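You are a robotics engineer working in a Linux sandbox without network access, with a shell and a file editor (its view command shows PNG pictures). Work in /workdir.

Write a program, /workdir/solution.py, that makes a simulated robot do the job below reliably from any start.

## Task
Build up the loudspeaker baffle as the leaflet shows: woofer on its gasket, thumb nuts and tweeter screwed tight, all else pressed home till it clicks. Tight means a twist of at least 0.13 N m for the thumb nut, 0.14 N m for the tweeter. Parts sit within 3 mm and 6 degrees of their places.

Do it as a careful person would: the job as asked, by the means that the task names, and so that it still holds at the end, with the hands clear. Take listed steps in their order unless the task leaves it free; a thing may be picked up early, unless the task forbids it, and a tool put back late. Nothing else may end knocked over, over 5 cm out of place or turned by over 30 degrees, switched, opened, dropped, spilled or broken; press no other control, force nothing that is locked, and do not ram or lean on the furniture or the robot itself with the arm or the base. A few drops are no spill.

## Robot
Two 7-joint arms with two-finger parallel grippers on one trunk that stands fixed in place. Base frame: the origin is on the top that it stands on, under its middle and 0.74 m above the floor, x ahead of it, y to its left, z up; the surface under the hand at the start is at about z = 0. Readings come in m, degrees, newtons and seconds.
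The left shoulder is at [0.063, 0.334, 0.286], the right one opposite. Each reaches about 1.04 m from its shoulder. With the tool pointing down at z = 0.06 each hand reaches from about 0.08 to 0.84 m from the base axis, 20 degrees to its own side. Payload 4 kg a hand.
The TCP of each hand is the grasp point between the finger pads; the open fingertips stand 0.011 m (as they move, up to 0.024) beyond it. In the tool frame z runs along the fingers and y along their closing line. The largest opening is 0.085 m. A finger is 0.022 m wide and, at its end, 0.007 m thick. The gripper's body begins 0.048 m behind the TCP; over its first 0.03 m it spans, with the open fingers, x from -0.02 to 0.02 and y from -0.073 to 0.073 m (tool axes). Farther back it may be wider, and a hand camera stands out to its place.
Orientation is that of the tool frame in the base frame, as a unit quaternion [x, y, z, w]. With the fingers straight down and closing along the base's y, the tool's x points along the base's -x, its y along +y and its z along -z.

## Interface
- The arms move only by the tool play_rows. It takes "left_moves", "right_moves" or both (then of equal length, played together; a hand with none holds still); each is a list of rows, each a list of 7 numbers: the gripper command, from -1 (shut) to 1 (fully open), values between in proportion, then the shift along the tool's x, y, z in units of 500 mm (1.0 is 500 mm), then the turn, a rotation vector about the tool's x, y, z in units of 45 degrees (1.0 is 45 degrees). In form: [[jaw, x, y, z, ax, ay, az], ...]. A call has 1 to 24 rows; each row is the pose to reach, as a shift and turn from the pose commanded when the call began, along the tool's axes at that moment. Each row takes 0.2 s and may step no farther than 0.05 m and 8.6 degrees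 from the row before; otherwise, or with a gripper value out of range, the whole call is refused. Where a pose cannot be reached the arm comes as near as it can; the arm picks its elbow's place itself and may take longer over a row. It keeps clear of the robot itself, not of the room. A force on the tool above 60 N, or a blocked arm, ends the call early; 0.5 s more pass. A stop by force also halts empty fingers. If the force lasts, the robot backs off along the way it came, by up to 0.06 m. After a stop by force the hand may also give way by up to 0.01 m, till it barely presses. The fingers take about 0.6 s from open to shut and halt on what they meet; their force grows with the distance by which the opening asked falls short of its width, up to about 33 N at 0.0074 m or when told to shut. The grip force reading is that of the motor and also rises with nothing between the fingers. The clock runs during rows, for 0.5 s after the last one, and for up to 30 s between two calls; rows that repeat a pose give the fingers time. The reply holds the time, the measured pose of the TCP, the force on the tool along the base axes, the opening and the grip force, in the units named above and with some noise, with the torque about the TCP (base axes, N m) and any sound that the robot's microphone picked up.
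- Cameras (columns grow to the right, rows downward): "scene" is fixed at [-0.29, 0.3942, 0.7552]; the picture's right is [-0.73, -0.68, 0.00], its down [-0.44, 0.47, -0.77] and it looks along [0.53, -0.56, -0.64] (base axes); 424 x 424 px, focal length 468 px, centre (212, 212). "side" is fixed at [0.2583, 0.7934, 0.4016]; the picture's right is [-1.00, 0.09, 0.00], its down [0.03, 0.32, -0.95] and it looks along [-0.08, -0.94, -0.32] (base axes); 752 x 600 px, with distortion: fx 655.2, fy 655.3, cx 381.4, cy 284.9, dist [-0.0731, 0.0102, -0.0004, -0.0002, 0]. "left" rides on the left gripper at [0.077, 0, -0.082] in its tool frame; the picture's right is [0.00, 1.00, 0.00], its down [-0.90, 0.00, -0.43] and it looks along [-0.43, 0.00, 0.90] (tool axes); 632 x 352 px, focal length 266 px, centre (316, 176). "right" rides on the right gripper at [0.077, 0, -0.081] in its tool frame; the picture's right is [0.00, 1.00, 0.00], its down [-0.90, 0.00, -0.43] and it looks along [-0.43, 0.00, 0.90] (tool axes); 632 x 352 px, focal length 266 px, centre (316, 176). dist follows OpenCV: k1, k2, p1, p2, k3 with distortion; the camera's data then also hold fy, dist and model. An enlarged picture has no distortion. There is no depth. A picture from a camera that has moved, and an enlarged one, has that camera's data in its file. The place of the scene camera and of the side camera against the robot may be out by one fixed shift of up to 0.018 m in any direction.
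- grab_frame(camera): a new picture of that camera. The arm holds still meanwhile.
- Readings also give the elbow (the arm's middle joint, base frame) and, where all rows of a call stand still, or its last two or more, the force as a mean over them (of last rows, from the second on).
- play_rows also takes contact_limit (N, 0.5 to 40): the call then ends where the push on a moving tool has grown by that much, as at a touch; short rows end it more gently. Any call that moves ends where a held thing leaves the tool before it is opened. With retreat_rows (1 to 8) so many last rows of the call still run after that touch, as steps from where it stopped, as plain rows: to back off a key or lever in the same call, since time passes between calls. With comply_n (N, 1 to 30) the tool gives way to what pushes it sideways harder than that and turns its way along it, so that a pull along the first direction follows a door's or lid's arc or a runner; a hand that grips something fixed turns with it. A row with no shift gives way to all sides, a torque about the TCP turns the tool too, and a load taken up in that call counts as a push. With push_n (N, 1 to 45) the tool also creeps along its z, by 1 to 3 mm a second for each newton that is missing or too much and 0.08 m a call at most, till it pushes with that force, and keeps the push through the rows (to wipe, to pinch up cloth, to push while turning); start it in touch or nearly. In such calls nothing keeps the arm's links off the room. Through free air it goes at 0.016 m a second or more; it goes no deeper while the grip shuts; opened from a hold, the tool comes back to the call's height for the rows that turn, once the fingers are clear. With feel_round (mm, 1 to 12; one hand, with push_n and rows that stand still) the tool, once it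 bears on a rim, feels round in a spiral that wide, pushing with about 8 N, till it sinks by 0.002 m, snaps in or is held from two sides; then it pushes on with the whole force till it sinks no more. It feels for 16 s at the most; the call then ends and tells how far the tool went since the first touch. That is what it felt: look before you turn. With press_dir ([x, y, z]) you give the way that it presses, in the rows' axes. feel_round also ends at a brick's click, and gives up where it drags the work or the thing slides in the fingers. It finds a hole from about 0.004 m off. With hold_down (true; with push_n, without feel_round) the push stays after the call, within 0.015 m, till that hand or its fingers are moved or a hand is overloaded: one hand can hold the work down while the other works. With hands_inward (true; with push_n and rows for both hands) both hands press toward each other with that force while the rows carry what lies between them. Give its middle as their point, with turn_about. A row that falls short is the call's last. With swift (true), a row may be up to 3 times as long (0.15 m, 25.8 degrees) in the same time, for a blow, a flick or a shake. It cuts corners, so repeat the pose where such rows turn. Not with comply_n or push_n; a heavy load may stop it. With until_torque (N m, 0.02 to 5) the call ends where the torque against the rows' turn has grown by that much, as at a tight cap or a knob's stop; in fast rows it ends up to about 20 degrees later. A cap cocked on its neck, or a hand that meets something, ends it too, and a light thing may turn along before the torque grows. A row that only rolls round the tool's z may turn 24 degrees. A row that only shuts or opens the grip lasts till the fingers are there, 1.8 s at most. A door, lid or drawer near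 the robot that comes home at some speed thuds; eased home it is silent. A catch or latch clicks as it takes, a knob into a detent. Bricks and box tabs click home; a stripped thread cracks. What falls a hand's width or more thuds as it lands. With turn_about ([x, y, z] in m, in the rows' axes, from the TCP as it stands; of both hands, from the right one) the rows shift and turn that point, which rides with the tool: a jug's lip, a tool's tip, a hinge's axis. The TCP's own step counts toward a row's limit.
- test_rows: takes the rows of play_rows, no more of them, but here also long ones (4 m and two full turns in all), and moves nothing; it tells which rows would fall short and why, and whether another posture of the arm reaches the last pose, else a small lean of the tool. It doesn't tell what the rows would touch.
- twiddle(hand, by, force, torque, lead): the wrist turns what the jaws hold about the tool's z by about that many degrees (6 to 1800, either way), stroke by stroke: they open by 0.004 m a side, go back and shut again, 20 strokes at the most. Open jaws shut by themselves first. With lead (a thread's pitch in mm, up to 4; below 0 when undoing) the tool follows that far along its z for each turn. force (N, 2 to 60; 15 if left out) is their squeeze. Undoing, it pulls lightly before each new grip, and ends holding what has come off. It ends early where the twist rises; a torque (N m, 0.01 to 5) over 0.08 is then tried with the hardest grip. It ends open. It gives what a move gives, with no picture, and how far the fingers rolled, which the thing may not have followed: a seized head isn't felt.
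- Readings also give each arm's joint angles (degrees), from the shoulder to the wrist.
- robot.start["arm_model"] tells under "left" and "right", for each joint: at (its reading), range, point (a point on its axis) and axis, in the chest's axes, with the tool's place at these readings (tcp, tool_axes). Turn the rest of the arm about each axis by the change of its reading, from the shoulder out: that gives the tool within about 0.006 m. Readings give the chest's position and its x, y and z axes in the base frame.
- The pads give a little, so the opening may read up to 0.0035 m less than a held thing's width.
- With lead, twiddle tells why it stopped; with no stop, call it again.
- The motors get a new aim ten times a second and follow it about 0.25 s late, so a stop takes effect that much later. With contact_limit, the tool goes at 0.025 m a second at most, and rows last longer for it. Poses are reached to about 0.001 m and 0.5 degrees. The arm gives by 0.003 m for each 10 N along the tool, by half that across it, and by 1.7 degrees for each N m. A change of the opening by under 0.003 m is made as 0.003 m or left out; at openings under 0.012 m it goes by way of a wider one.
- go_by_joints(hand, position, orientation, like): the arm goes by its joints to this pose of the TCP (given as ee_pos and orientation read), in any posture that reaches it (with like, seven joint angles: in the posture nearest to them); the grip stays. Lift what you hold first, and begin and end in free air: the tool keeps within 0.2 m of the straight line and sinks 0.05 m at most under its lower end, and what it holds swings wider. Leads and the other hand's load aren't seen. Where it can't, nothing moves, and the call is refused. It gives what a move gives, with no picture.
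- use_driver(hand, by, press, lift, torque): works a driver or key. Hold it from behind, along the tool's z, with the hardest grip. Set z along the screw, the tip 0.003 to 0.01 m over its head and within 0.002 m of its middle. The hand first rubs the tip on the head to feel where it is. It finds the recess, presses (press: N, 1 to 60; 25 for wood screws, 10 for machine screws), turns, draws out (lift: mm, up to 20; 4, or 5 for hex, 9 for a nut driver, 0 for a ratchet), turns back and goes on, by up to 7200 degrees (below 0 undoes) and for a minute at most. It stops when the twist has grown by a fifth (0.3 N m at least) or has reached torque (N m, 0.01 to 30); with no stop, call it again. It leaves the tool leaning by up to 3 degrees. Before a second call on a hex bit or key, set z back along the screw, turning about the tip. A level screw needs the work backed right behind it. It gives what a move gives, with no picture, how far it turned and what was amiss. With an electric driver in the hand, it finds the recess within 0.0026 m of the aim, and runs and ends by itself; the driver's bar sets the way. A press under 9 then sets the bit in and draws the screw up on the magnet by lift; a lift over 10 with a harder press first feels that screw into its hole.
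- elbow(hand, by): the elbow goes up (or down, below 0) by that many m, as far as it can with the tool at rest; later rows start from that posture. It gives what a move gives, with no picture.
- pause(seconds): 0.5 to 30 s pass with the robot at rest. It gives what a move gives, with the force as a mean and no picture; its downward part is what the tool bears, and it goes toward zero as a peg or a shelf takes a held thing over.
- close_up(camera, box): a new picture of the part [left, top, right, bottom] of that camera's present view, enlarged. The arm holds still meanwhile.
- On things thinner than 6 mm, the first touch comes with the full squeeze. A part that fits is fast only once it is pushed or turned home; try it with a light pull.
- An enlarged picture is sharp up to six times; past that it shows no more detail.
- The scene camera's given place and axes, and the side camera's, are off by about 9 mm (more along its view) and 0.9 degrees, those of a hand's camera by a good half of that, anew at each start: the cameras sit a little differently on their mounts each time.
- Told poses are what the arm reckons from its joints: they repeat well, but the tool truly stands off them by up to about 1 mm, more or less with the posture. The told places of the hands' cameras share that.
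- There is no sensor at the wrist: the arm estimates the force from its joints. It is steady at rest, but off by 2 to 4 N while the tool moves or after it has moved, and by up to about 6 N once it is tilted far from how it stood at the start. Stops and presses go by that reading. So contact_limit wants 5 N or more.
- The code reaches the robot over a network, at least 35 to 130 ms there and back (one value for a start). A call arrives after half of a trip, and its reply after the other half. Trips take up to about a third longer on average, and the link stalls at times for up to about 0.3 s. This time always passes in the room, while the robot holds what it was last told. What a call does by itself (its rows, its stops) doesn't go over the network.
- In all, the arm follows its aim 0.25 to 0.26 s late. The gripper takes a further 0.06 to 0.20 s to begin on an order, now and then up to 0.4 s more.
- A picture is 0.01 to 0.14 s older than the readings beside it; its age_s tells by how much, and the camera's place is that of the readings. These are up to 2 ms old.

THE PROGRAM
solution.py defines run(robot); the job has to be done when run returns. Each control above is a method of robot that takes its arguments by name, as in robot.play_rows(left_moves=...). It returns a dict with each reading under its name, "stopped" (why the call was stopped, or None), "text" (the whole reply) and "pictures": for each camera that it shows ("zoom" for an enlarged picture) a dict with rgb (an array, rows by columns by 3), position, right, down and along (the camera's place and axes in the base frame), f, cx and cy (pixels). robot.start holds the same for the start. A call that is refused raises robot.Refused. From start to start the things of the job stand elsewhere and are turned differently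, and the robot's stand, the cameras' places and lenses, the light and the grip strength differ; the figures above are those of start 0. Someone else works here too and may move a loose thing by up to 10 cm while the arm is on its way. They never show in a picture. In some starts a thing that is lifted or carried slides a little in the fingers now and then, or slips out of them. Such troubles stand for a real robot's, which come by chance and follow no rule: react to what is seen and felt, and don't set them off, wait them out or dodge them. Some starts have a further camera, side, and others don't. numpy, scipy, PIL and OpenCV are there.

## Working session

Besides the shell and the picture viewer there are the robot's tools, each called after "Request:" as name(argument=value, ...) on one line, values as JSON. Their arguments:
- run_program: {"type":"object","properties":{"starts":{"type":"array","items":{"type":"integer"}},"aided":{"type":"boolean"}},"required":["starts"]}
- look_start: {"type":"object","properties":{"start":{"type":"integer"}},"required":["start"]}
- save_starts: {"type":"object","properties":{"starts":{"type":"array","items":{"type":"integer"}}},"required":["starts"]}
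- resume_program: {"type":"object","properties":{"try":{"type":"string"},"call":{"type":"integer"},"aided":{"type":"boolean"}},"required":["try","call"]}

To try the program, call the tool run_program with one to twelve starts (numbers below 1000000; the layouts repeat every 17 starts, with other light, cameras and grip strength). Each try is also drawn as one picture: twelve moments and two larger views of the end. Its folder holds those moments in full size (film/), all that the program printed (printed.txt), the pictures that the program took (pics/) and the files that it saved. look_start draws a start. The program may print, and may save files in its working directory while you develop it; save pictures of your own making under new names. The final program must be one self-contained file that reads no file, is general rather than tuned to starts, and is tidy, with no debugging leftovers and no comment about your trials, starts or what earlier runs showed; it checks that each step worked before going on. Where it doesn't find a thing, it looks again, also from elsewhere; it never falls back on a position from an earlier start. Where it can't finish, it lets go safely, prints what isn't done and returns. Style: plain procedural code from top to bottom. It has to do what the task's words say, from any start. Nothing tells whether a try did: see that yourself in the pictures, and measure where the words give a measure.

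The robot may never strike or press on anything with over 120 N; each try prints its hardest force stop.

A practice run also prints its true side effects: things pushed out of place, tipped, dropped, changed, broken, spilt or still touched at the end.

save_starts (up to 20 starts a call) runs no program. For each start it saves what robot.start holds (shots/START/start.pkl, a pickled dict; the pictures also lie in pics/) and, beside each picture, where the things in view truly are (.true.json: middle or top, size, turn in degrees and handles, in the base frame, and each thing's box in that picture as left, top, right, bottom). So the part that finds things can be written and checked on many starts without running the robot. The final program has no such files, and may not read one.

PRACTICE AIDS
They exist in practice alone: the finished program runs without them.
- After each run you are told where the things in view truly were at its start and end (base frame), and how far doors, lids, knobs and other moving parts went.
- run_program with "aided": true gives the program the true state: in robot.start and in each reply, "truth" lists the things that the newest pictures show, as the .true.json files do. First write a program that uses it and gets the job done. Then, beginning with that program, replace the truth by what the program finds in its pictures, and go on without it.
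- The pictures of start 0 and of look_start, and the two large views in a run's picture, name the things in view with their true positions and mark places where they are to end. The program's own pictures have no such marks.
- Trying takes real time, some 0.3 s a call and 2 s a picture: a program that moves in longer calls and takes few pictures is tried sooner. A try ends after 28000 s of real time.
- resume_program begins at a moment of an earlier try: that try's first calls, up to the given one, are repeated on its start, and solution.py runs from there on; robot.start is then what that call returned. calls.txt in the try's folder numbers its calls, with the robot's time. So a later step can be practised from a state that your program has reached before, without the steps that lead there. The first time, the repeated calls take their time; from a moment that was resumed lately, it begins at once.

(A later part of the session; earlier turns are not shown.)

Request:
run_program(starts=[17,18,19,20,21,22,23,24,25,26,27,28])

```text
start 17: the program ran to its end; ended at 1195 s after 401 calls; force stops 0; side effects: none; picture: runs/017_start17/film.png
truly, at the start (base frame, m): loudspeaker baffle middle [0.389, -0.099, 0.018], turned -92.0 degrees; woofer gasket middle [0.276, 0.164, 0.01], turned 106.0 degrees; woofer middle [0.464, 0.182, 0.026], turned -84.0 degrees; thumb nut middle [0.098, 0.074, 0.007], turned -100.0 degrees; thumb nut middle [0.235, 0.023, 0.007], turned -71.0 degrees; thumb nut middle [0.076, 0.018, 0.007], turned 120.0 degrees; thumb nut middle [0.248, -0.22, 0.007], turned -125.0 degrees; tweeter middle [0.352, -0.319, 0.018], turned 106.0 degrees; port tube middle [0.627, -0.408, 0.017], turned -38.0 degrees; port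 tube middle [0.467, -0.329, 0.017], turned -117.0 degrees; crossover board middle [0.125, -0.101, 0.013], turned 178.0 degrees; large coil middle [0.183, -0.363, 0.01], turned -122.0 degrees; small coil middle [0.155, -0.238, 0.01], turned 109.0 degrees; bass capacitor middle [0.243, -0.167, 0.007], turned 90.0 degrees; treble capacitor middle [0.238, -0.113, 0.005], turned 32.0 degrees; ceramic resistor middle [0.259, -0.323, 0.005], turned -180.0 degrees
truly, at the end (base frame, m): loudspeaker baffle middle [0.388, -0.101, 0.018], turned -93.0 degrees; woofer gasket middle [0.393, -0.022, 0.019], turned 105.0 degrees; woofer middle [0.391, -0.021, 0.047], turned -93.0 degrees; thumb nut middle [0.441, 0.024, 0.031], turned 108.0 degrees; thumb nut middle [0.437, -0.07, 0.031], turned -122.0 degrees; thumb nut middle [0.076, 0.018, 0.007], turned 120.0 degrees; thumb nut middle [0.346, 0.029, 0.031], turned -133.0 degrees; tweeter middle [0.352, -0.319, 0.018], turned 106.0 degrees; port tube middle [0.627, -0.408, 0.017], turned -38.0 degrees; port tube middle [0.467, -0.329, 0.017], turned -117.0 degrees; crossover board middle [0.125, -0.101, 0.013], turned 178.0 degrees; large coil middle [0.183, -0.363, 0.01], turned -122.0 degrees; small coil middle [0.155, -0.238, 0.01], turned 109.0 degrees; bass capacitor middle [0.243, -0.167, 0.007], turned 90.0 degrees; treble capacitor middle [0.238, -0.113, 0.005], turned 32.0 degrees; ceramic resistor middle [0.259, -0.323, 0.005], turned -180.0 degrees
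failed 4 the part is not tight on its seat

start 18: the program ran to its end; ended at 1888 s after 695 calls; force stops 0; side effects: none; picture: runs/017_start18/film.png
truly, at the start (base frame, m): loudspeaker baffle middle [0.372, -0.09, 0.018], turned -90.0 degrees; woofer gasket middle [0.297, 0.165, 0.01], turned 90.0 degrees; woofer middle [0.465, 0.18, 0.026], turned -95.0 degrees; thumb nut middle [0.245, -0.142, 0.007], turned 168.0 degrees; thumb nut middle [0.22, 0.045, 0.007], turned 111.0 degrees; thumb nut middle [0.247, -0.067, 0.007], turned 124.0 degrees; thumb nut middle [0.171, 0.009, 0.007], turned -95.0 degrees; tweeter middle [0.491, -0.366, 0.018], turned -179.0 degrees; port tube middle [0.64, -0.371, 0.017], turned -13.0 degrees; port tube middle [0.506, -0.198, 0.04], turned -76.0 degrees; crossover board middle [0.307, -0.3, 0.013], turned -93.0 degrees; large coil middle [0.503, -0.042, 0.01], turned -158.0 degrees; small coil middle [0.179, -0.439, 0.01], turned 71.0 degrees; bass capacitor middle [0.454, -0.298, 0.007], turned 136.0 degrees; treble capacitor middle [0.149, -0.09, 0.005], turned 84.0 degrees; ceramic resistor middle [0.153, -0.273, 0.005], turned 20.0 degrees
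truly, at the end (base frame, m): loudspeaker baffle middle [0.368, -0.089, 0.018], turned -94.0 degrees; woofer gasket middle [0.376, -0.01, 0.019], turned 73.0 degrees; woofer middle [0.373, -0.009, 0.047], turned -94.0 degrees; thumb nut middle [0.424, 0.035, 0.031], turned 170.0 degrees; thumb nut middle [0.418, -0.059, 0.031], turned 59.0 degrees; thumb nut middle [0.329, 0.041, 0.031], turned 68.0 degrees; thumb nut middle [0.323, -0.053, 0.031], turned -99.0 degrees; tweeter middle [0.367, -0.119, 0.024], turned -134.0 degrees; port tube middle [0.303, -0.115, 0.046], turned 160.0 degrees; port tube middle [0.43, -0.123, 0.046], turned -64.0 degrees; crossover board middle [0.361, -0.207, 0.031], turned -94.0 degrees; large coil middle [0.311, -0.201, 0.04], turned -177.0 degrees; small coil middle [0.413, -0.207, 0.04], turned 128.0 degrees; bass capacitor middle [0.344, -0.206, 0.039], turned 86.0 degrees; treble capacitor middle [0.363, -0.207, 0.036], turned 86.0 degrees; ceramic resistor middle [0.382, -0.208, 0.034], turned 86.0 degrees

start 19: the program ran to its end; ended at 392 s after 361 calls; force stops 0; side effects: ls gasket is still touched; picture: runs/017_start19/film.png
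truly, at the start (base frame, m): loudspeaker baffle middle [0.372, -0.29, 0.018], turned -90.0 degrees; woofer gasket middle [0.297, -0.035, 0.01], turned 90.0 degrees; woofer middle [0.462, -0.02, 0.026], turned -90.0 degrees; thumb nut middle [0.107, -0.211, 0.007], turned -10.0 degrees; thumb nut middle [0.246, -0.429, 0.007], turned 97.0 degrees; thumb nut middle [0.177, -0.341, 0.007], turned 135.0 degrees; thumb nut middle [0.216, -0.178, 0.007], turned -1.0 degrees; tweeter middle [0.482, -0.588, 0.018], turned -90.0 degrees; port tube middle [0.496, -0.48, 0.017], turned -97.0 degrees; port tube middle [0.577, -0.57, 0.017], turned -40.0 degrees; crossover board middle [0.32, -0.516, 0.013], turned -88.0 degrees; large coil middle [0.084, -0.558, 0.01], turned 140.0 degrees; small coil middle [0.195, -0.403, 0.01], turned -1.0 degrees; bass capacitor middle [0.108, -0.46, 0.007], turned -40.0 degrees; treble capacitor middle [0.181, -0.472, 0.005], turned -23.0 degrees; ceramic resistor middle [0.425, -0.621, 0.005], turned -101.0 degrees
truly, at the end (base frame, m): loudspeaker baffle middle [0.372, -0.29, 0.018], turned -90.0 degrees; woofer gasket middle [0.348, -0.099, 0.051], turned 91.0 degrees; woofer middle [0.462, -0.02, 0.026], turned -90.0 degrees; thumb nut middle [0.107, -0.211, 0.007], turned -10.0 degrees; thumb nut middle [0.246, -0.429, 0.007], turned 97.0 degrees; thumb nut middle [0.177, -0.341, 0.007], turned 135.0 degrees; thumb nut middle [0.216, -0.178, 0.007], turned -1.0 degrees; tweeter middle [0.482, -0.588, 0.018], turned -90.0 degrees; port tube middle [0.496, -0.48, 0.017], turned -97.0 degrees; port tube middle [0.577, -0.57, 0.017], turned -40.0 degrees; crossover board middle [0.32, -0.516, 0.013], turned -88.0 degrees;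 large coil middle [0.084, -0.558, 0.01], turned 140.0 degrees; small coil middle [0.195, -0.403, 0.01], turned -1.0 degrees; bass capacitor middle [0.108, -0.46, 0.007], turned -40.0 degrees; treble capacitor middle [0.181, -0.472, 0.005], turned -23.0 degrees; ceramic resistor middle [0.425, -0.621, 0.005], turned -101.0 degrees
failed 0 the fingers did not get the part

start 20: the program ran to its end; ended at 568 s after 337 calls; force stops 0; side effects: none; picture: runs/017_start20/film.png
truly, at the start (base frame, m): loudspeaker baffle middle [0.322, -0.04, 0.018], turned -90.0 degrees; woofer gasket middle [0.219, 0.213, 0.01], turned 103.0 degrees; woofer middle [0.413, 0.207, 0.026], turned -93.0 degrees; thumb nut middle [0.452, 0.082, 0.007], turned -70.0 degrees; thumb nut middle [0.177, -0.076, 0.007], turned -52.0 degrees; thumb nut middle [0.096, -0.018, 0.007], turned -19.0 degrees; thumb nut middle [0.148, 0.036, 0.007], turned -158.0 degrees; tweeter middle [0.544, -0.317, 0.018], turned 80.0 degrees; port tube middle [0.452, -0.22, 0.017], turned 155.0 degrees; port tube middle [0.411, -0.276, 0.017], turned 171.0 degrees; crossover board middle [0.242, -0.255, 0.013], turned 89.0 degrees; large coil middle [0.419, -0.36, 0.01], turned -159.0 degrees; small coil middle [0.112, -0.126, 0.01], turned -105.0 degrees; bass capacitor middle [0.449, -0.067, 0.007], turned -171.0 degrees; treble capacitor middle [0.455, -0.137, 0.005], turned -62.0 degrees; ceramic resistor middle [0.101, -0.224, 0.005], turned -78.0 degrees
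truly, at the end (base frame, m): loudspeaker baffle middle [0.323, -0.04, 0.018], turned -90.0 degrees; woofer gasket middle [0.324, 0.04, 0.02], turned 89.0 degrees; woofer middle [0.323, 0.04, 0.047], turned -90.0 degrees; thumb nut middle [0.277, 0.087, 0.031], turned -110.0 degrees; thumb nut middle [0.177, -0.076, 0.007], turned -52.0 degrees; thumb nut middle [0.096, -0.018, 0.007], turned -19.0 degrees; thumb nut middle [0.148, 0.036, 0.007], turned -158.0 degrees; tweeter middle [0.544, -0.317, 0.018], turned 80.0 degrees; port tube middle [0.452, -0.22, 0.017], turned 155.0 degrees; port tube middle [0.411, -0.276, 0.017], turned 171.0 degrees; crossover board middle [0.242, -0.255, 0.013], turned 89.0 degrees; large coil middle [0.419, -0.36, 0.01], turned -159.0 degrees; small coil middle [0.112, -0.126, 0.01], turned -105.0 degrees; bass capacitor middle [0.449, -0.067, 0.007], turned -171.0 degrees; treble capacitor middle [0.455, -0.137, 0.005], turned -62.0 degrees; ceramic resistor middle [0.101, -0.224, 0.005], turned -78.0 degrees
failed 2 the part is not tight on its seat

start 21: the program ran to its end; ended at 393 s after 158 calls; force stops 0; side effects: none; picture: runs/017_start21/film.png
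truly, at the start (base frame, m): loudspeaker baffle middle [0.431, -0.303, 0.018], turned -92.0 degrees; woofer gasket middle [0.241, -0.034, 0.01], turned 101.0 degrees; woofer middle [0.469, -0.008, 0.026], turned -88.0 degrees; thumb nut middle [0.137, -0.288, 0.007], turned -11.0 degrees; thumb nut middle [0.308, -0.292, 0.007], turned 52.0 degrees; thumb nut middle [0.296, -0.207, 0.007], turned 66.0 degrees; thumb nut middle [0.24, -0.269, 0.007], turned -96.0 degrees; tweeter middle [0.474, -0.524, 0.018], turned -127.0 degrees; port tube middle [0.606, -0.57, 0.017], turned 142.0 degrees; port tube middle [0.236, -0.373, 0.017], turned -31.0 degrees; crossover board middle [0.31, -0.508, 0.013], turned -90.0 degrees; large coil middle [0.131, -0.435, 0.01], turned 161.0 degrees; small coil middle [0.192, -0.476, 0.01], turned 156.0 degrees; bass capacitor middle [0.482, -0.632, 0.007], turned 90.0 degrees; treble capacitor middle [0.114, -0.526, 0.005], turned -6.0 degrees; ceramic resistor middle [0.318, -0.654, 0.005], turned -14.0 degrees
truly, at the end (base frame, m): loudspeaker baffle middle [0.431, -0.302, 0.018], turned -93.0 degrees; woofer gasket middle [0.435, -0.222, 0.02], turned 53.0 degrees; woofer middle [0.434, -0.221, 0.047], turned -93.0 degrees; thumb nut middle [0.137, -0.288, 0.007], turned -11.0 degrees; thumb nut middle [0.308, -0.292, 0.007], turned 52.0 degrees; thumb nut middle [0.479, -0.271, 0.036], turned 78.0 degrees; thumb nut middle [0.389, -0.172, 0.031], turned -119.0 degrees; tweeter middle [0.474, -0.524, 0.018], turned -127.0 degrees; port tube middle [0.606, -0.57, 0.017], turned 142.0 degrees; port tube middle [0.236, -0.373, 0.017], turned -31.0 degrees; crossover board middle [0.31, -0.508, 0.013], turned -90.0 degrees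; large coil middle [0.131, -0.435, 0.01], turned 161.0 degrees; small coil middle [0.192, -0.476, 0.01], turned 156.0 degrees; bass capacitor middle [0.482, -0.632, 0.007], turned 90.0 degrees; treble capacitor middle [0.114, -0.526, 0.005], turned -6.0 degrees; ceramic resistor middle [0.318, -0.654, 0.005], turned -14.0 degrees
failed 3 no way leads there

start 22: the program ran to its end; ended at 922 s after 242 calls; force stops 0; side effects: none; picture: runs/017_start22/film.png
truly, at the start (base frame, m): loudspeaker baffle middle [0.372, -0.29, 0.018], turned -90.0 degrees; woofer gasket middle [0.189, -0.053, 0.01], turned 101.0 degrees; woofer middle [0.465, -0.024, 0.026], turned -89.0 degrees; thumb nut middle [0.51, -0.214, 0.007], turned 179.0 degrees; thumb nut middle [0.234, -0.253, 0.007], turned -96.0 degrees; thumb nut middle [0.202, -0.36, 0.007], turned 63.0 degrees; thumb nut middle [0.231, -0.415, 0.007], turned -161.0 degrees; tweeter middle [0.461, -0.613, 0.018], turned 116.0 degrees; port tube middle [0.103, -0.474, 0.017], turned -16.0 degrees; port tube middle [0.506, -0.341, 0.016], turned -44.0 degrees; crossover board middle [0.342, -0.501, 0.013], turned -86.0 degrees; large coil middle [0.148, -0.388, 0.01], turned -54.0 degrees; small coil middle [0.179, -0.235, 0.01], turned 79.0 degrees; bass capacitor middle [0.603, -0.579, 0.007], turned 91.0 degrees; treble capacitor middle [0.476, -0.515, 0.005], turned -61.0 degrees; ceramic resistor middle [0.372, -0.632, 0.005], turned -18.0 degrees
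truly, at the end (base frame, m): loudspeaker baffle middle [0.371, -0.292, 0.018], turned -90.0 degrees; woofer gasket middle [0.371, -0.213, 0.019], turned 55.0 degrees; woofer middle [0.37, -0.211, 0.047], turned -90.0 degrees; thumb nut middle [0.322, -0.164, 0.031], turned 175.0 degrees; thumb nut middle [0.418, -0.259, 0.031], turned -107.0 degrees; thumb nut middle [0.417, -0.164, 0.031], turned 51.0 degrees; thumb nut middle [0.263, -0.415, 0.008], turned -27.0 degrees; tweeter middle [0.461, -0.613, 0.018], turned 116.0 degrees; port tube middle [0.103, -0.474, 0.017], turned -16.0 degrees; port tube middle [0.506, -0.341, 0.016], turned -44.0 degrees; crossover board middle [0.342, -0.501, 0.013], turned -86.0 degrees; large coil middle [0.148, -0.388, 0.01], turned -54.0 degrees; small coil middle [0.179, -0.235, 0.01], turned 79.0 degrees; bass capacitor middle [0.603, -0.579, 0.007], turned 91.0 degrees; treble capacitor middle [0.476, -0.515, 0.005], turned -61.0 degrees; ceramic resistor middle [0.372, -0.632, 0.005], turned -18.0 degrees
failed 5 no way leads there

start 23: the program ran to its end; ended at 1867 s after 781 calls; force stops 1, the hardest at 60 N; side effects: none; picture: runs/017_start23/film.png
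truly, at the start (base frame, m): loudspeaker baffle middle [0.372, -0.09, 0.018], turned -90.0 degrees; woofer gasket middle [0.297, 0.165, 0.01], turned 90.0 degrees; woofer middle [0.466, 0.179, 0.026], turned -90.0 degrees; thumb nut middle [0.148, 0.112, 0.007], turned -86.0 degrees; thumb nut middle [0.151, -0.177, 0.007], turned -51.0 degrees; thumb nut middle [0.501, 0.05, 0.007], turned 137.0 degrees; thumb nut middle [0.231, -0.24, 0.007], turned -10.0 degrees; tweeter middle [0.656, -0.371, 0.018], turned -162.0 degrees; port tube middle [0.518, -0.352, 0.04], turned -85.0 degrees; port tube middle [0.438, -0.308, 0.017], turned -91.0 degrees; crossover board middle [0.275, -0.307, 0.013], turned -83.0 degrees; large coil middle [0.155, -0.401, 0.01], turned -76.0 degrees; small coil middle [0.501, -0.178, 0.01], turned -97.0 degrees; bass capacitor middle [0.485, -0.418, 0.007], turned 111.0 degrees; treble capacitor middle [0.22, -0.056, 0.005], turned 11.0 degrees; ceramic resistor middle [0.325, -0.454, 0.005], turned 77.0 degrees
truly, at the end (base frame, m): loudspeaker baffle middle [0.37, -0.088, 0.018], turned -92.0 degrees; woofer gasket middle [0.373, -0.009, 0.019], turned 72.0 degrees; woofer middle [0.372, -0.007, 0.047], turned -92.0 degrees; thumb nut middle [0.42, 0.038, 0.031], turned -148.0 degrees; thumb nut middle [0.418, -0.057, 0.031], turned -46.0 degrees; thumb nut middle [0.326, 0.041, 0.031], turned 106.0 degrees; thumb nut middle [0.323, -0.054, 0.031], turned -21.0 degrees; tweeter middle [0.369, -0.118, 0.024], turned -130.0 degrees; port tube middle [0.433, -0.12, 0.046], turned -59.0 degrees; port tube middle [0.305, -0.116, 0.046], turned 140.0 degrees; crossover board middle [0.366, -0.206, 0.031], turned -92.0 degrees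; large coil middle [0.316, -0.202, 0.04], turned -92.0 degrees; small coil middle [0.418, -0.204, 0.04], turned -113.0 degrees; bass capacitor middle [0.349, -0.206, 0.039], turned 88.0 degrees; treble capacitor middle [0.368, -0.206, 0.036], turned 88.0 degrees; ceramic resistor middle [0.387, -0.207, 0.034], turned 88.0 degrees

start 24: the program ran to its end; ended at 552 s after 309 calls; force stops 0; side effects: none; picture: runs/017_start24/film.png
truly, at the start (base frame, m): loudspeaker baffle middle [0.372, -0.09, 0.018], turned -90.0 degrees; woofer gasket middle [0.29, 0.166, 0.01], turned 91.0 degrees; woofer middle [0.462, 0.184, 0.026], turned -86.0 degrees; thumb nut middle [0.233, 0.021, 0.007], turned -132.0 degrees; thumb nut middle [0.136, -0.142, 0.007], turned 33.0 degrees; thumb nut middle [0.125, -0.055, 0.007], turned 57.0 degrees; thumb nut middle [0.212, -0.433, 0.007], turned -11.0 degrees; tweeter middle [0.579, -0.373, 0.018], turned -123.0 degrees; port tube middle [0.467, -0.308, 0.017], turned 122.0 degrees; port tube middle [0.206, -0.094, 0.017], turned 104.0 degrees; crossover board middle [0.322, -0.299, 0.013], turned -90.0 degrees; large coil middle [0.118, 0.021, 0.01], turned 178.0 degrees; small coil middle [0.118, -0.256, 0.01], turned -154.0 degrees; bass capacitor middle [0.509, -0.197, 0.007], turned 90.0 degrees; treble capacitor middle [0.338, -0.46, 0.005], turned 35.0 degrees; ceramic resistor middle [0.199, -0.229, 0.005], turned -57.0 degrees
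truly, at the end (base frame, m): loudspeaker baffle middle [0.372, -0.089, 0.018], turned -90.0 degrees; woofer gasket middle [0.374, -0.009, 0.02], turned 76.0 degrees; woofer middle [0.373, -0.009, 0.047], turned -90.0 degrees; thumb nut middle [0.326, 0.039, 0.031], turned -139.0 degrees; thumb nut middle [0.136, -0.142, 0.007], turned 33.0 degrees; thumb nut middle [0.125, -0.055, 0.007], turned 57.0 degrees; thumb nut middle [0.212, -0.433, 0.007], turned -11.0 degrees; tweeter middle [0.579, -0.373, 0.018], turned -123.0 degrees; port tube middle [0.467, -0.308, 0.017], turned 122.0 degrees; port tube middle [0.206, -0.094, 0.017], turned 104.0 degrees; crossover board middle [0.322, -0.299, 0.013], turned -90.0 degrees; large coil middle [0.118, 0.021, 0.01], turned 178.0 degrees; small coil middle [0.118, -0.256, 0.01], turned -154.0 degrees; bass capacitor middle [0.509, -0.197, 0.007], turned 90.0 degrees; treble capacitor middle [0.338, -0.46, 0.005], turned 35.0 degrees; ceramic resistor middle [0.199, -0.229, 0.005], turned -57.0 degrees
failed 2 the part is not tight on its seat

start 25: the program ran to its end; ended at 705 s after 306 calls; force stops 0; side effects: none; picture: runs/017_start25/film.png
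truly, at the start (base frame, m): loudspeaker baffle middle [0.372, -0.19, 0.018], turned -90.0 degrees; woofer gasket middle [0.297, 0.065, 0.01], turned 90.0 degrees; woofer middle [0.464, 0.074, 0.026], turned -93.0 degrees; thumb nut middle [0.122, -0.273, 0.007], turned 12.0 degrees; thumb nut middle [0.497, -0.082, 0.007], turned -118.0 degrees; thumb nut middle [0.141, -0.089, 0.007], turned -163.0 degrees; thumb nut middle [0.226, -0.059, 0.007], turned -19.0 degrees; tweeter middle [0.468, -0.466, 0.018], turned -81.0 degrees; port tube middle [0.494, -0.368, 0.017], turned -97.0 degrees; port tube middle [0.582, -0.487, 0.017], turned 159.0 degrees; crossover board middle [0.288, -0.416, 0.013], turned -90.0 degrees; large coil middle [0.222, -0.273, 0.01], turned 120.0 degrees; small coil middle [0.121, -0.206, 0.01], turned -5.0 degrees; bass capacitor middle [0.239, -0.345, 0.007], turned 121.0 degrees; treble capacitor middle [0.098, -0.441, 0.005], turned 105.0 degrees; ceramic resistor middle [0.505, -0.278, 0.005], turned -73.0 degrees
truly, at the end (base frame, m): loudspeaker baffle middle [0.369, -0.192, 0.018], turned -91.0 degrees; woofer gasket middle [0.372, -0.112, 0.02], turned 89.0 degrees; woofer middle [0.37, -0.112, 0.047], turned -91.0 degrees; thumb nut middle [0.122, -0.273, 0.007], turned 12.0 degrees; thumb nut middle [0.324, -0.063, 0.031], turned -148.0 degrees; thumb nut middle [0.141, -0.089, 0.007], turned -163.0 degrees; thumb nut middle [0.226, -0.059, 0.007], turned -19.0 degrees; tweeter middle [0.468, -0.466, 0.018], turned -81.0 degrees; port tube middle [0.494, -0.368, 0.017], turned -97.0 degrees; port tube middle [0.582, -0.487, 0.017], turned 159.0 degrees; crossover board middle [0.288, -0.416, 0.013], turned -90.0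 degrees; large coil middle [0.222, -0.273, 0.01], turned 120.0 degrees; small coil middle [0.121, -0.206, 0.01], turned -5.0 degrees; bass capacitor middle [0.239, -0.345, 0.007], turned 121.0 degrees; treble capacitor middle [0.098, -0.441, 0.005], turned 105.0 degrees; ceramic resistor middle [0.505, -0.278, 0.005], turned -73.0 degrees
failed 2 the part is not tight on its seat

start 26: the program ran to its end; ended at 1802 s after 729 calls; force stops 0; side effects: none; picture: runs/017_start26/film.png
truly, at the start (base frame, m): loudspeaker baffle middle [0.377, -0.094, 0.018], turned -90.0 degrees; woofer gasket middle [0.297, 0.165, 0.01], turned 90.0 degrees; woofer middle [0.469, 0.148, 0.026], turned -90.0 degrees; thumb nut middle [0.152, -0.008, 0.007], turned -56.0 degrees; thumb nut middle [0.249, -0.002, 0.007], turned -133.0 degrees; thumb nut middle [0.172, 0.045, 0.007], turned 144.0 degrees; thumb nut middle [0.51, -0.004, 0.007], turned 15.0 degrees; tweeter middle [0.482, -0.388, 0.018], turned -90.0 degrees; port tube middle [0.596, -0.36, 0.017], turned 62.0 degrees; port tube middle [0.179, -0.082, 0.017], turned 149.0 degrees; crossover board middle [0.43, -0.316, 0.013], turned -91.0 degrees; large coil middle [0.089, -0.207, 0.01], turned 85.0 degrees; small coil middle [0.214, -0.243, 0.01], turned -175.0 degrees; bass capacitor middle [0.168, -0.161, 0.007], turned 24.0 degrees; treble capacitor middle [0.394, -0.443, 0.005], turned -55.0 degrees; ceramic resistor middle [0.469, -0.435, 0.005], turned 19.0 degrees
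truly, at the end (base frame, m): loudspeaker baffle middle [0.377, -0.093, 0.018], turned -94.0 degrees; woofer gasket middle [0.383, -0.014, 0.019], turned 70.0 degrees; woofer middle [0.383, -0.012, 0.047], turned -94.0 degrees; thumb nut middle [0.332, -0.057, 0.031], turned -21.0 degrees; thumb nut middle [0.339, 0.038, 0.031], turned -144.0 degrees; thumb nut middle [0.433, 0.031, 0.031], turned 87.0 degrees; thumb nut middle [0.426, -0.064, 0.031], turned 1.0 degrees; tweeter middle [0.375, -0.123, 0.024], turned -46.0 degrees; port tube middle [0.311, -0.118, 0.046], turned -59.0 degrees; port tube middle [0.438, -0.128, 0.046], turned 49.0 degrees; crossover board middle [0.368, -0.211, 0.031], turned -94.0 degrees; large coil middle [0.318, -0.204, 0.04], turned 66.0 degrees; small coil middle [0.42, -0.211, 0.04], turned -149.0 degrees; bass capacitor middle [0.351, -0.21, 0.039], turned 86.0 degrees; treble capacitor middle [0.37, -0.211, 0.036], turned 86.0 degrees; ceramic resistor middle [0.389, -0.212, 0.034], turned 86.0 degrees

start 27: the program ran to its end; ended at 1783 s after 690 calls; force stops 0; side effects: none; picture: runs/017_start27/film.png
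truly, at the start (base frame, m): loudspeaker baffle middle [0.372, -0.09, 0.018], turned -90.0 degrees; woofer gasket middle [0.297, 0.165, 0.01], turned 90.0 degrees; woofer middle [0.457, 0.165, 0.026], turned -90.0 degrees; thumb nut middle [0.126, 0.108, 0.007], turned -126.0 degrees; thumb nut middle [0.13, -0.191, 0.007], turned -82.0 degrees; thumb nut middle [0.179, 0.016, 0.007], turned -177.0 degrees; thumb nut middle [0.49, -0.165, 0.007], turned -10.0 degrees; tweeter middle [0.471, -0.418, 0.018], turned -100.0 degrees; port tube middle [0.559, -0.352, 0.017], turned 146.0 degrees; port tube middle [0.468, -0.311, 0.017], turned 135.0 degrees; crossover board middle [0.319, -0.318, 0.013], turned -89.0 degrees; large coil middle [0.203, -0.039, 0.01], turned -123.0 degrees; small coil middle [0.112, -0.099, 0.01], turned -62.0 degrees; bass capacitor middle [0.201, -0.211, 0.007], turned 18.0 degrees; treble capacitor middle [0.492, -0.238, 0.005], turned 96.0 degrees; ceramic resistor middle [0.643, -0.39, 0.005], turned -65.0 degrees
truly, at the end (base frame, m): loudspeaker baffle middle [0.371, -0.09, 0.018], turned -91.0 degrees; woofer gasket middle [0.374, -0.011, 0.019], turned 73.0 degrees; woofer middle [0.373, -0.009, 0.047], turned -92.0 degrees; thumb nut middle [0.327, 0.039, 0.031], turned -177.0 degrees; thumb nut middle [0.419, -0.059, 0.031], turned -62.0 degrees; thumb nut middle [0.422, 0.036, 0.031], turned 156.0 degrees; thumb nut middle [0.324, -0.056, 0.031], turned -1.0 degrees; tweeter middle [0.37, -0.12, 0.024], turned -54.0 degrees; port tube middle [0.434, -0.122, 0.046], turned -76.0 degrees; port tube middle [0.306, -0.118, 0.046], turned -165.0 degrees; crossover board middle [0.368, -0.208, 0.031], turned -91.0 degrees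; large coil middle [0.318, -0.204, 0.04], turned -125.0 degrees; small coil middle [0.42, -0.206, 0.04], turned -34.0 degrees; bass capacitor middle [0.351, -0.207, 0.039], turned -91.0 degrees; treble capacitor middle [0.37, -0.208, 0.036], turned 89.0 degrees; ceramic resistor middle [0.389, -0.209, 0.034], turned 89.0 degrees

start 28: the program ran to its end; ended at 635 s after 309 calls; force stops 0; side effects: none; picture: runs/017_start28/film.png
truly, at the start (base frame, m): loudspeaker baffle middle [0.372, -0.09, 0.018], turned -90.0 degrees; woofer gasket middle [0.201, 0.165, 0.01], turned 94.0 degrees; woofer middle [0.466, 0.174, 0.026], turned -91.0 degrees; thumb nut middle [0.25, -0.047, 0.007], turned -129.0 degrees; thumb nut middle [0.213, -0.109, 0.007], turned -78.0 degrees; thumb nut middle [0.159, -0.114, 0.007], turned 87.0 degrees; thumb nut middle [0.495, 0.059, 0.007], turned -6.0 degrees; tweeter middle [0.568, -0.402, 0.018], turned 156.0 degrees; port tube middle [0.509, -0.292, 0.017], turned -90.0 degrees; port tube middle [0.448, -0.286, 0.04], turned -78.0 degrees; crossover board middle [0.227, -0.239, 0.013], turned -176.0 degrees; large coil middle [0.107, -0.066, 0.01], turned 59.0 degrees; small coil middle [0.13, -0.276, 0.01], turned -86.0 degrees; bass capacitor middle [0.165, -0.388, 0.007], turned 39.0 degrees; treble capacitor middle [0.457, -0.406, 0.005], turned -71.0 degrees; ceramic resistor middle [0.342, -0.294, 0.005], turned 158.0 degrees
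truly, at the end (base frame, m): loudspeaker baffle middle [0.37, -0.086, 0.018], turned -91.0 degrees; woofer gasket middle [0.372, -0.007, 0.02], turned 62.0 degrees; woofer middle [0.37, -0.006, 0.047], turned -91.0 degrees; thumb nut middle [0.25, -0.047, 0.007], turned -129.0 degrees; thumb nut middle [0.213, -0.109, 0.007], turned -78.0 degrees; thumb nut middle [0.324, 0.042, 0.031], turned 35.0 degrees; thumb nut middle [0.495, 0.059, 0.007], turned -6.0 degrees; tweeter middle [0.568, -0.402, 0.018], turned 156.0 degrees; port tube middle [0.509, -0.292, 0.017], turned -90.0 degrees; port tube middle [0.448, -0.286, 0.04], turned -78.0 degrees; crossover board middle [0.227, -0.239, 0.013], turned -176.0 degrees; large coil middle [0.107, -0.066, 0.01], turned 59.0 degrees; small coil middle [0.13, -0.276, 0.01], turned -86.0 degrees; bass capacitor middle [0.165, -0.388, 0.007], turned 39.0 degrees; treble capacitor middle [0.457, -0.406, 0.005], turned -71.0 degrees; ceramic resistor middle [0.342, -0.294, 0.005], turned 158.0 degrees
failed 2 the part is not tight on its seat
```

```bash
cd /workdir; python tools/lg.py 017_start20 2 | cut -c1-3000; python tools/lg.py 017_start17 4 | cut -c1-2500; for s in 17 18 20 21 22 23 24 25 26 27 28; do echo $s $(grep TOP runs/017_start$s/log.txt | cut -c4- | tr -d '\n'); done
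```

```text
STEP 2 nut: 133r go_by_joints ; PLAN nut l final 0.8 0 0 [451.0, 81.0, 0.0]; fit nut 0.40; 148l cl5 CONTACT; LOWER 9.4; 149l P9 ; PUSH 9: 3.7 (-0.4 0.4); SEAT [-0.1, 0.0, 4.9]; 160l twiddle: 0.8 fingers rolled: 950.0 | strokes: 6; 161l twiddle: 0.8 fingers rolled: 900.0 | strokes: 6; 162l twiddle: 0.8 fingers rolled: 335.0 | strokes: 4 | stopped: TIGHT; 163l  left hand out of reach, approached as far as the arm can: row 12 (row 12: joint 6, 7 at its end (1 is at the shoulder); short by 0.001 m and 6.0 degrees); 164 play_rows REFUSED row 1 steps farther than a row can; nothing moved; 167l  left hand out of reach, approached as far as the arm can: row 2 (row 2: joint 6, 7 at its end (1 is at the shoulder); short by 0.003 m and 5.0 degrees); 168l  left hand out of reach, approached as far as the arm can: row 1 (row 1: joint 6, 7 at its end (1 is at the shoulder); short by 0.001 m and 4.0 degrees); 169l  left hand out of reach, approached as far as the arm can: row 1 (row 1: joint 6, 7 at its end (1 is at the shoulder); short by 0.001 m and 3.0 degrees); 170l  left hand out of reach, approached as far as the arm can: row 1 (row 1: joint 6, 7 at its end (1 is at the shoulder); short by 0.001 m and 3.0 degrees); TROUBLE the hand fell short; 171 test_rows l 4   left hand would fall short: row 2, 3, 4 (row 2: joint 6, 7 at its end (1 is at the shoulder); short by 0.006 m and 2.0 degrees; another posture of the arm reaches the last pose); 172 test_rows l 9   left hand would fall short: row 1, 2, 3, 4, 5, 6, 7, 8, 9 (row 1: joint 6, 7 at its end (1 is at the shoulder); short by 0.001 m and 4.0 degrees; another posture of the arm reaches the last pose); 173 test_rows l 11   left hand would fall short: row 1, 2, 3, 4, 5, 6, 7, 8, 9, 10, 11 (row 1: joint 6, 7 at its end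 (1 is at the shoulder); short by 0.001 m and 4.0 degrees; another posture of the arm reaches the last pose); 174 test_rows l 7   left hand would fall short: row 1, 2, 3, 4, 5, 6, 7 (row 1: joint 6, 7 at its end (1 is at the shoulder); short by 0.002 m and 4.0 degrees; another posture of the arm reaches the last pose); 175 test_rows l 13   left hand would fall short: row 1, 2, 3, 4, 5, 6, 7, 8, 9, 10, 11, 12, 13 (row 1: joint 6, 7 at its end (1 is at the shoulder); short by 0.001 m and 3.0 degrees; another posture of the arm reaches the last pose); 176 test_rows l 15   left hand would fall short: row 1, 2, 3, 4, 5, 6, 7, 8, 9, 10, 11, 12, 13, 14, 15 (row 1: joint 6, 7 at its end (1 is at the shoulder); short by 0.001 m and 3.0 degrees; another posture of the arm reaches the last pose); 177 test_rows l 6   left hand would fall short: row 2, 3, 4, 5, 6 (row 2: joint 6, 7 at its end (1 is at the shoulder); short by 0.004 m and 8.0 degrees; another posture of the arm reaches the last pose); 178 test_rows l 17   left hand would fall short: row 1, 2, 3, 4, 5, 6, 7, 8, 9, 10, 11, 12, 13, 14, 15, 16, 17 (row 1: joint 6, 7 at its end (1 is at the shoulder); short by 0.001 m and 3.0 degrees; another post

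STEP 4 nut: PLAN nut r final 1.7 15 15 [97.0, 73.0, 0.0]; fit nut 0.42; 216r cl5 CONTACT; LOWER 4.5; SEAT [-0.0, 0.0, 5.0]; 227r twiddle: 0.8 fingers rolled: 950.0 | strokes: 6; 228r twiddle: 0.8 fingers rolled: 900.0 | strokes: 6; 229r twiddle: 0.8 fingers rolled: 336.0 | strokes: 4 | stopped: TIGHT; 232r twiddle: 0.8 fingers rolled: 22.0 | strokes: 2 | stopped: TIGHT; 234r twiddle: 0.8 fingers rolled: 30.0 | strokes: 2 | stopped: TIGHT; 236r twiddle: 0.8 fingers rolled: 39.0 | strokes: 2 | stopped: TIGHT; 238r twiddle: 0.8 fingers rolled: 39.0 | strokes: 2 | stopped: TIGHT; 240r twiddle: 0.8 fingers rolled: 39.0 | strokes: 2 | stopped: TIGHT; 246r cl5 CONTACT; TOP -0.4; TROUBLE the part is not tight on its seat; fit nut 0.40; SEAT [-0.0, -0.0, 0.1]; 256r twiddle: 0.8 fingers rolled: 0.0 | strokes: 0 | stopped: the grip shut on nothing; 257r twiddle: 0.8 fingers rolled: 0.0 | strokes: 0 | stopped: the jaws are shut, and hold nothing; 258r twiddle: 0.8 fingers rolled: 0.0 | strokes: 0 | stopped: the jaws are shut, and hold nothing; 259r twiddle: 0.8 fingers rolled: 0.0 | strokes: 0 | stopped: the jaws are shut, and hold nothing; 260r twiddle: 0.8 fingers rolled: 0.0 | strokes: 0 | stopped: the jaws are shut, and hold nothing; 261r twiddle: 0.8 fingers rolled: 0.0 | strokes: 0 | stopped: the jaws are shut, and hold nothing; 262r twiddle: 0.8 fingers rolled: 0.0 | strokes: 0 | stopped: the jaws are shut, and hold nothing; 263r twiddle: 0.8 fingers rolled: 0.0 | strokes: 0 | stopped: the jaws are shut, and hold nothing; 268r cl5 ; TOP -0.4; TROUBLE the part is not tight on its seat; fit nut 0.42; SEAT [-0.0, -0.0, 0.0]; 278r twiddle: 0.8 fingers rolled: 0.0 | strokes: 0 | stopped: the grip shut on nothing; 279r twiddle: 0.8 fingers rolled: 0.0 | strokes: 0 | stopped: the jaws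 are shut, and hold nothing; 280r twiddle: 0.8 fingers rolled: 0.0 | strokes: 0 | stopped: the jaws are shut, and hold nothing; 281r twiddle: 0.8 fingers rolled: 0.0 | strokes: 0 | stopped: the jaws are shut, and hold nothing; 282r twiddle: 0.8 fingers rolled: 0.0 | strokes: 0 | stopped: the jaws are shut, and hold nothing; 283r twiddle: 0.8 fingers rolled: 0.0 | strokes: 0 | stopped: the jaws are shut, and hold nothing; 284r twiddle: 0.8 fingers rolled: 0.0 | strokes: 0 | stopped: the jaws are shut, and hold nothing; 285r twiddle: 0.8 fingers rolled: 0.0 | strokes: 0 | stopped: the jaws are shut, and hold nothing; 290r cl5 CONTACT; TOP -0.4; TROUBLE the part is not tight on its seat; fit
17 -0.4 -0.7 -0.4 -0.4 -0.4 -0.5 -0.5 -0.4 -0.4 -0.3
18 -0.8 -0.5 -0.7 -0.5 -0.8 0.4 -0.7 -0.2 -0.5 0.6 0.4 0.8 0.9 -0.4 -0.4
20 -0.4 -0.5 -0.4 -0.4 -0.4 -0.6
21 -0.3
22 -0.3 -0.5 -0.2
23 -0.4 -0.8 -0.7 -0.5 -0.4 7.7 0.8 -0.3 -0.4 -0.4 1.4 0.8 0.9 1.0
24 -0.5 -0.4 -0.4 -0.3 -0.5 -0.4
25 -0.5 -0.4 -0.3 -0.3 -0.6 -0.5 -0.6 -0.5
26 0.8 -0.3 0.1 -0.6 -0.5 0.4 -0.3 -0.2 -0.4 1.1 0.8 1.5 1.2
27 -0.4 -0.5 -0.7 -0.8 -0.5 0.6 -0.7 -0.3 -0.4 0.9 0.7 0.9 1.0
28 -0.6 -0.2 -0.6 -0.4 -0.4 -0.2 -0.2 -0.3
```

```bash
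cd /workdir && for s in 17 18 20 21 22 23 24 25 26 27 28; do echo "== $s"; grep twiddle runs/017_start$s/log.txt | grep -v "strokes: 0" | sed -E 's/^([0-9]+) twiddle (.).*by.: (-?[0-9]+).*t=([0-9.]+).*w=([0-9.]+) j=\[.*, (-?[0-9]+), (-?[0-9]+)\] fingers rolled: ([-0-9.]+) \| strokes: ([0-9]+)(.*)/\1\2 \8\/\9 w\5 j6=\6 j7=\7/' | tr '\n' ';' | cut -c1-1500; echo; done; sed -n '/^159 /,/^170 /p' runs/017_start20/log.txt | cut -c1-330
```

```text
== 17
143l 950.0/6 w24.7 j6=57 j7=162;144l 900.0/6 w24.7 j6=56 j7=163;145l 335.0/5 w24.7 j6=46 j7=106;148l 45.0/2 w25.8 j6=33 j7=-27;150l 2.0/2 w25.1 j6=33 j7=-17;186r 1030.0/6 w24.7 j6=51 j7=-172;187r 900.0/6 w24.7 j6=51 j7=-172;188r 232.0/4 w24.7 j6=39 j7=-37;190r 2.0/2 w24.7 j6=43 j7=63;227r 950.0/6 w24.7 j6=54 j7=-169;228r 900.0/6 w24.7 j6=54 j7=-169;229r 336.0/4 w24.7 j6=47 j7=-110;232r 22.0/2 w25.8 j6=46 j7=-7;234r 30.0/2 w25.8 j6=46 j7=-10;236r 39.0/2 w25.8 j6=48 j7=26;238r 39.0/2 w25.8 j6=48 j7=26;240r 39.0/2 w25.8 j6=48 j7=25;307r 230.0/2 w0.0 j6=46 j7=-23;368r 190.0/2 w0.0 j6=47 j7=-26;

== 18
123r 1010.0/6 w24.8 j6=46 j7=-172;124r 900.0/6 w24.8 j6=47 j7=-171;125r 284.0/4 w24.8 j6=37 j7=-74;128r 45.0/2 w26.0 j6=44 j7=61;130r 46.0/2 w26.0 j6=44 j7=57;132r 372.0/4 w24.8 j6=40 j7=-94;135r 2.0/2 w24.8 j6=53 j7=-24;172r 850.0/6 w26.0 j6=53 j7=-170;173r 900.0/6 w24.8 j6=50 j7=-174;174r 373.0/5 w24.8 j6=38 j7=-70;176r 2.0/2 w24.8 j6=38 j7=-74;217l 1030.0/6 w26.0 j6=60 j7=167;218l 890.0/6 w24.8 j6=56 j7=159;219l 284.0/4 w24.8 j6=42 j7=56;222l 2.0/2 w24.8 j6=41 j7=-76;269l 860.0/6 w26.0 j6=58 j7=162;270l 900.0/6 w24.8 j6=59 j7=160;271l 439.0/5 w24.8 j6=44 j7=40;273l 55.0/2 w24.8 j6=43 j7=44;275l 2.0/2 w24.8 j6=42 j7=46;316r 689.0/6 w64.8 j6=27 j7=-39;318r 1.0/2 w64.8 j6=30 j7=39;

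== 20
160l 950.0/6 w25.9 j6=52 j7=160;161l 900.0/6 w25.2 j6=51 j7=162;162l 335.0/4 w25.2 j6=42 j7=121;

== 21
127l 920.0/6 w26.0 j6=69 j7=164;128l 900.0/6 w24.8 j6=68 j7=164;129l 373.0/5 w24.8 j6=59 j7=33;131l 2.0/2 w24.8 j6=57 j7=-4;

== 22
122r 870.0/6 w24.9 j6=37 j7=-170;123r 900.0/6 w24.9 j6=38 j7=-168;124r 438.0/5 w24.9 j6=21 j7=-49;126r 2.0/2 w24.9 j6=23 j7=-58;167l 910.0/6 w26.1 j6=77 j7=164;168l 890.0/6 w24.9 j6=76 j7=156;169l 373.0/5 w24.9 j6=71 j7=13;171l 45.0/2 w26.1 j6=74 j7=-22;173l 45.0/2 w24.9 j6=74 j7=-19;175l 37.0/2 w25.2 j6=74 j7=26;177l 1.0/2 w25.2 j6=74 j7=-12;211l 840.0/6 w24.9 j6=66 j7=159;212l 900.0/6 w24.9 j6=65 j7=159;213l 439.0/5 w24.9 j6=57 j7=37;215l 22.0/2 w26.1 j6=61 j7=79;217l 45.0/2 w26.1 j6=60 j7=41;219l 1.0/2 w25.5 j6=61 j7=56;

== 23
127l 930.0/6 w26.1 j6=56 j7=166;128l 900.0/6 w25.5 j6=56 j7=167;129l 363.0/5 w26.1 j6=35 j7=36;131l 2.0/2 w24.9 j6=32 j7=7;164l 910.0/6 w25.5 j6=62 j7=165;165l 900.0/6 w26.1 j6=63 j7=165;166l 335.0/4 w24.9 j6=56 j7=115;168l 2.0/2 w24.9 j6=48 j7=12;207r 940.0/6 w25.5 j6=54 j7=-175;208r 900.0/6 w25.5 j6=54 j7=-173;209r 336.0/4 w26.1 j6=50 j7=-135;212r 2.0/2 w24.9 j6=46 j7=-2;250l 850.0/6 w25.5 j6=59 j7=162;251l 900.0/6 w26.1 j6=60 j7=161;252l 438.0/5 w24.9 j6=43 j7=44;254l 2.0/2 w25.2 j6=44 j7=56;297r 709.0/7 w64.8 j6=27 j7=-30;299r 2.0/2 w64.8 j6=29 j7=-75;

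== 24
127l 960.0/6 w25.6 j6=57 j7=164;128l 900.0/6 w25.6 j6=55 j7=165;129l 336.0/4 w26.0 j6=47 j7=118;

== 25
131r 1020.0/6 w25.6 j6=44 j7=-176;132r 900.0/6 w25.6 j6=44 j7=-174;133r 284.0/4 w26.0 j6=32 j7=-85;136r 173.0/4 w24.8 j6=43 j7=-36;139r 22.0/2 w26.0 j6=29 j7=64;141r 22.0/2 w26.0 j6=29 j7=62;143r 22.0/2 w26.0 j6=29 j7=59;145r 22.0/2 w26.0 j6=29 j7=57;208r 300.0/2 w0.0 j6=32 j7=-24;

== 26
138l 940.0/6 w24.8 j6=56 j7=162;139l 900.0/6 w24.8 j6=54 j7=164;140l 335.0/5 w24.8 j6=47 j7=120;143l 2.0/2 w24.8 j6=32 j7=-7;183r 1030.0/6 w24.8 j6=50 j7=-171;184r 900.0/6 w24.8 j6=51 j7=-172;185r 232.0/4 w24.8 j6=38 j7=-49;188r 15.0/2 w25.6 j6=42 j7=55;228r 900.0/6 w25.6 j6=54 j7=-165;229r 900.0/6 w26.0 j6=53 j7=-164;230r 346.0/4 w24.8 j6=49 j7=-129;232r 2.0/2 w24.8 j6=46 j7=-24;273l 1000.0/6 w26.0 j6=60 j7=166;274l 900.0/6 w24.8 j6=60 j7=166;275l 258.0/4 w24.8 j6=45 j7=51;277l 2.0/2 w24.8 j6=40 j7=-52;316r 699.0/6 w64.4 j6=28 j7=-23;318r 2.0/2 w64.8 j6=30 j7=55;

== 27
145r 850.0/6 w25.9 j6=48 j7=-176;146r 900.0/6 w25.0 j6=48 j7=-175;147r 464.0/5 w25.0 j6=38 j7=-73;149r 11.0/2 w25.0 j6=38 j7=-83;188l 940.0/6 w25.0 j6=64 j7=164;189l 900.0/6 w25.0 j6=62 j7=164;190l 336.0/4 w25.0 j6=54 j7=103;192l 2.0/2 w25.9 j6=47 j7=-17;226l 1000.0/6 w25.0 j6=58 j7=164;227l 900.0/6 w25.0 j6=57 j7=163;228l 284.0/4 w25.0 j6=42 j7=59;231l 22.0/2 w25.6 j6=39 j7=-40;233l 22.0/2 w25.9 j6=39 j7=-36;235l 1.0/2 w25.6 j6=39 j7=-57;274r 940.0/6 w25.0 j6=43 j7=-174;275r 900.0/6 w25.0 j6=43 j7=-172;276r 336.0/4 w25.0 j6=34 j7=-118;279r 18.0/2 w25.6 j6=29 j7=-24;314r 710.0/6 w64.3 j6=29 j7=-56;316r 0.0/2 w64.6 j6=28 j7=21;

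== 28
135l 940.0/6 w24.8 j6=55 j7=161;136l 900.0/6 w24.8 j6=55 j7=162;137l 335.0/4 w24.8 j6=46 j7=113;140l 71.0/3 w26.0 j6=36 j7=52;142l 61.0/3 w25.2 j6=34 j7=37;144l 28.0/2 w26.0 j6=33 j7=11;

159 rows l 3 {'contact_limit': 7} t=191.4 p=[274.4, 87.0, 60.0] F=[1.6, 0.7, 2.1] w=31.8 
160 twiddle l  {'by': 1800, 'force': 15, 'torque': 0.2, 'lead': 0.8} t=253.2 p=[275.1, 87.0, 58.9] F=[0.5, 0.3, 1.0] w=25.9 j=[4, 51, -68, 127, 66, 52, 160] fingers rolled: 950.0 | strokes: 6
161 twiddle l  {'by': 1800, 'force': 15, 'torque': 0.2, 'lead': 0.8} t=322.4 p=[275.9, 88.2, 57.3] F=[0.8, 0.5, 1.1] w=25.2 j=[4, 50, -67, 127, 65, 51, 162] fingers rolled: 900.0 | strokes: 6
162 twiddle l  {'by': 1800, 'force': 15, 'torque': 0.2, 'lead': 0.8} t=361.4 p=[275.8, 88.2, 56.4] F=[0.0, 0.8, 1.1] w=25.2 j=[8, 44, -58, 128, 60, 42, 121] fingers rolled: 335.0 | strokes: 4 | stopped: the twist at the wrist rose to the torque asked for
163 rows l 20  t=365.0 p=[274.7, 88.2, 56.4] F=[1.2, 1.3, 2.2] w=31.8 j=[8, 101, -117, 127, 82, 117, 175] left hand out of reach, approached as far as the arm can: row 12 (row 12: joint 6, 7 at its end (1 is at the shoulder); short by 0.001 m and 6.0 degrees)
164 play_rows REFUSED row 1 steps farther than a row can; nothing moved
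165 rows l 1  t=365.8 p=[274.9, 88.2, 56.5] F=[1.3, 1.3, 2.4] w=31.8 
166 rows l 4  t=367.1 p=[275.1, 88.7, 106.4] F=[0.9, 1.1, 1.3] w=31.8 
167 rows l 4  t=368.1 p=[272.9, 88.9, 106.6] F=[1.3, 0.6, -0.3] w=31.8 left hand out of reach, approached as far as the arm can: row 2 (row 2: joint 6, 7 at its end (1 is at the shoulder); short by 0.003 m and 5.0 degrees)
168 rows l 6  t=368.8 p=[271.8, 88.9, 106.4] F=[1.3, 0.6, 0.7] w=31.8 left hand out of reach, approached as far as the arm can: row 1 (row 1: joint 6, 7 at its end (1 is at the shoulder); short by 0.001 m and 4.0 degrees)
169 rows l 6  t=369.6 p=[271.4, 89.2, 106.4] F=[1.6, 1.4, 1.7] w=31.8 left hand out of reach, approached as far as the arm can: row 1 (row 1: joint 6, 7 at its end (1 is at the shoulder); short by 0.001 m and 3.0 degrees)
170 rows l 6  t=370.3 p=[270.0, 89.5, 106.3] F=[1.1, 1.3, 2.0] w=31.8 left hand out of reach, approached as far as the arm can: row 1 (row 1: joint 6, 7 at its end (1 is at the shoulder); short by 0.001 m and 3.0 degrees)
```

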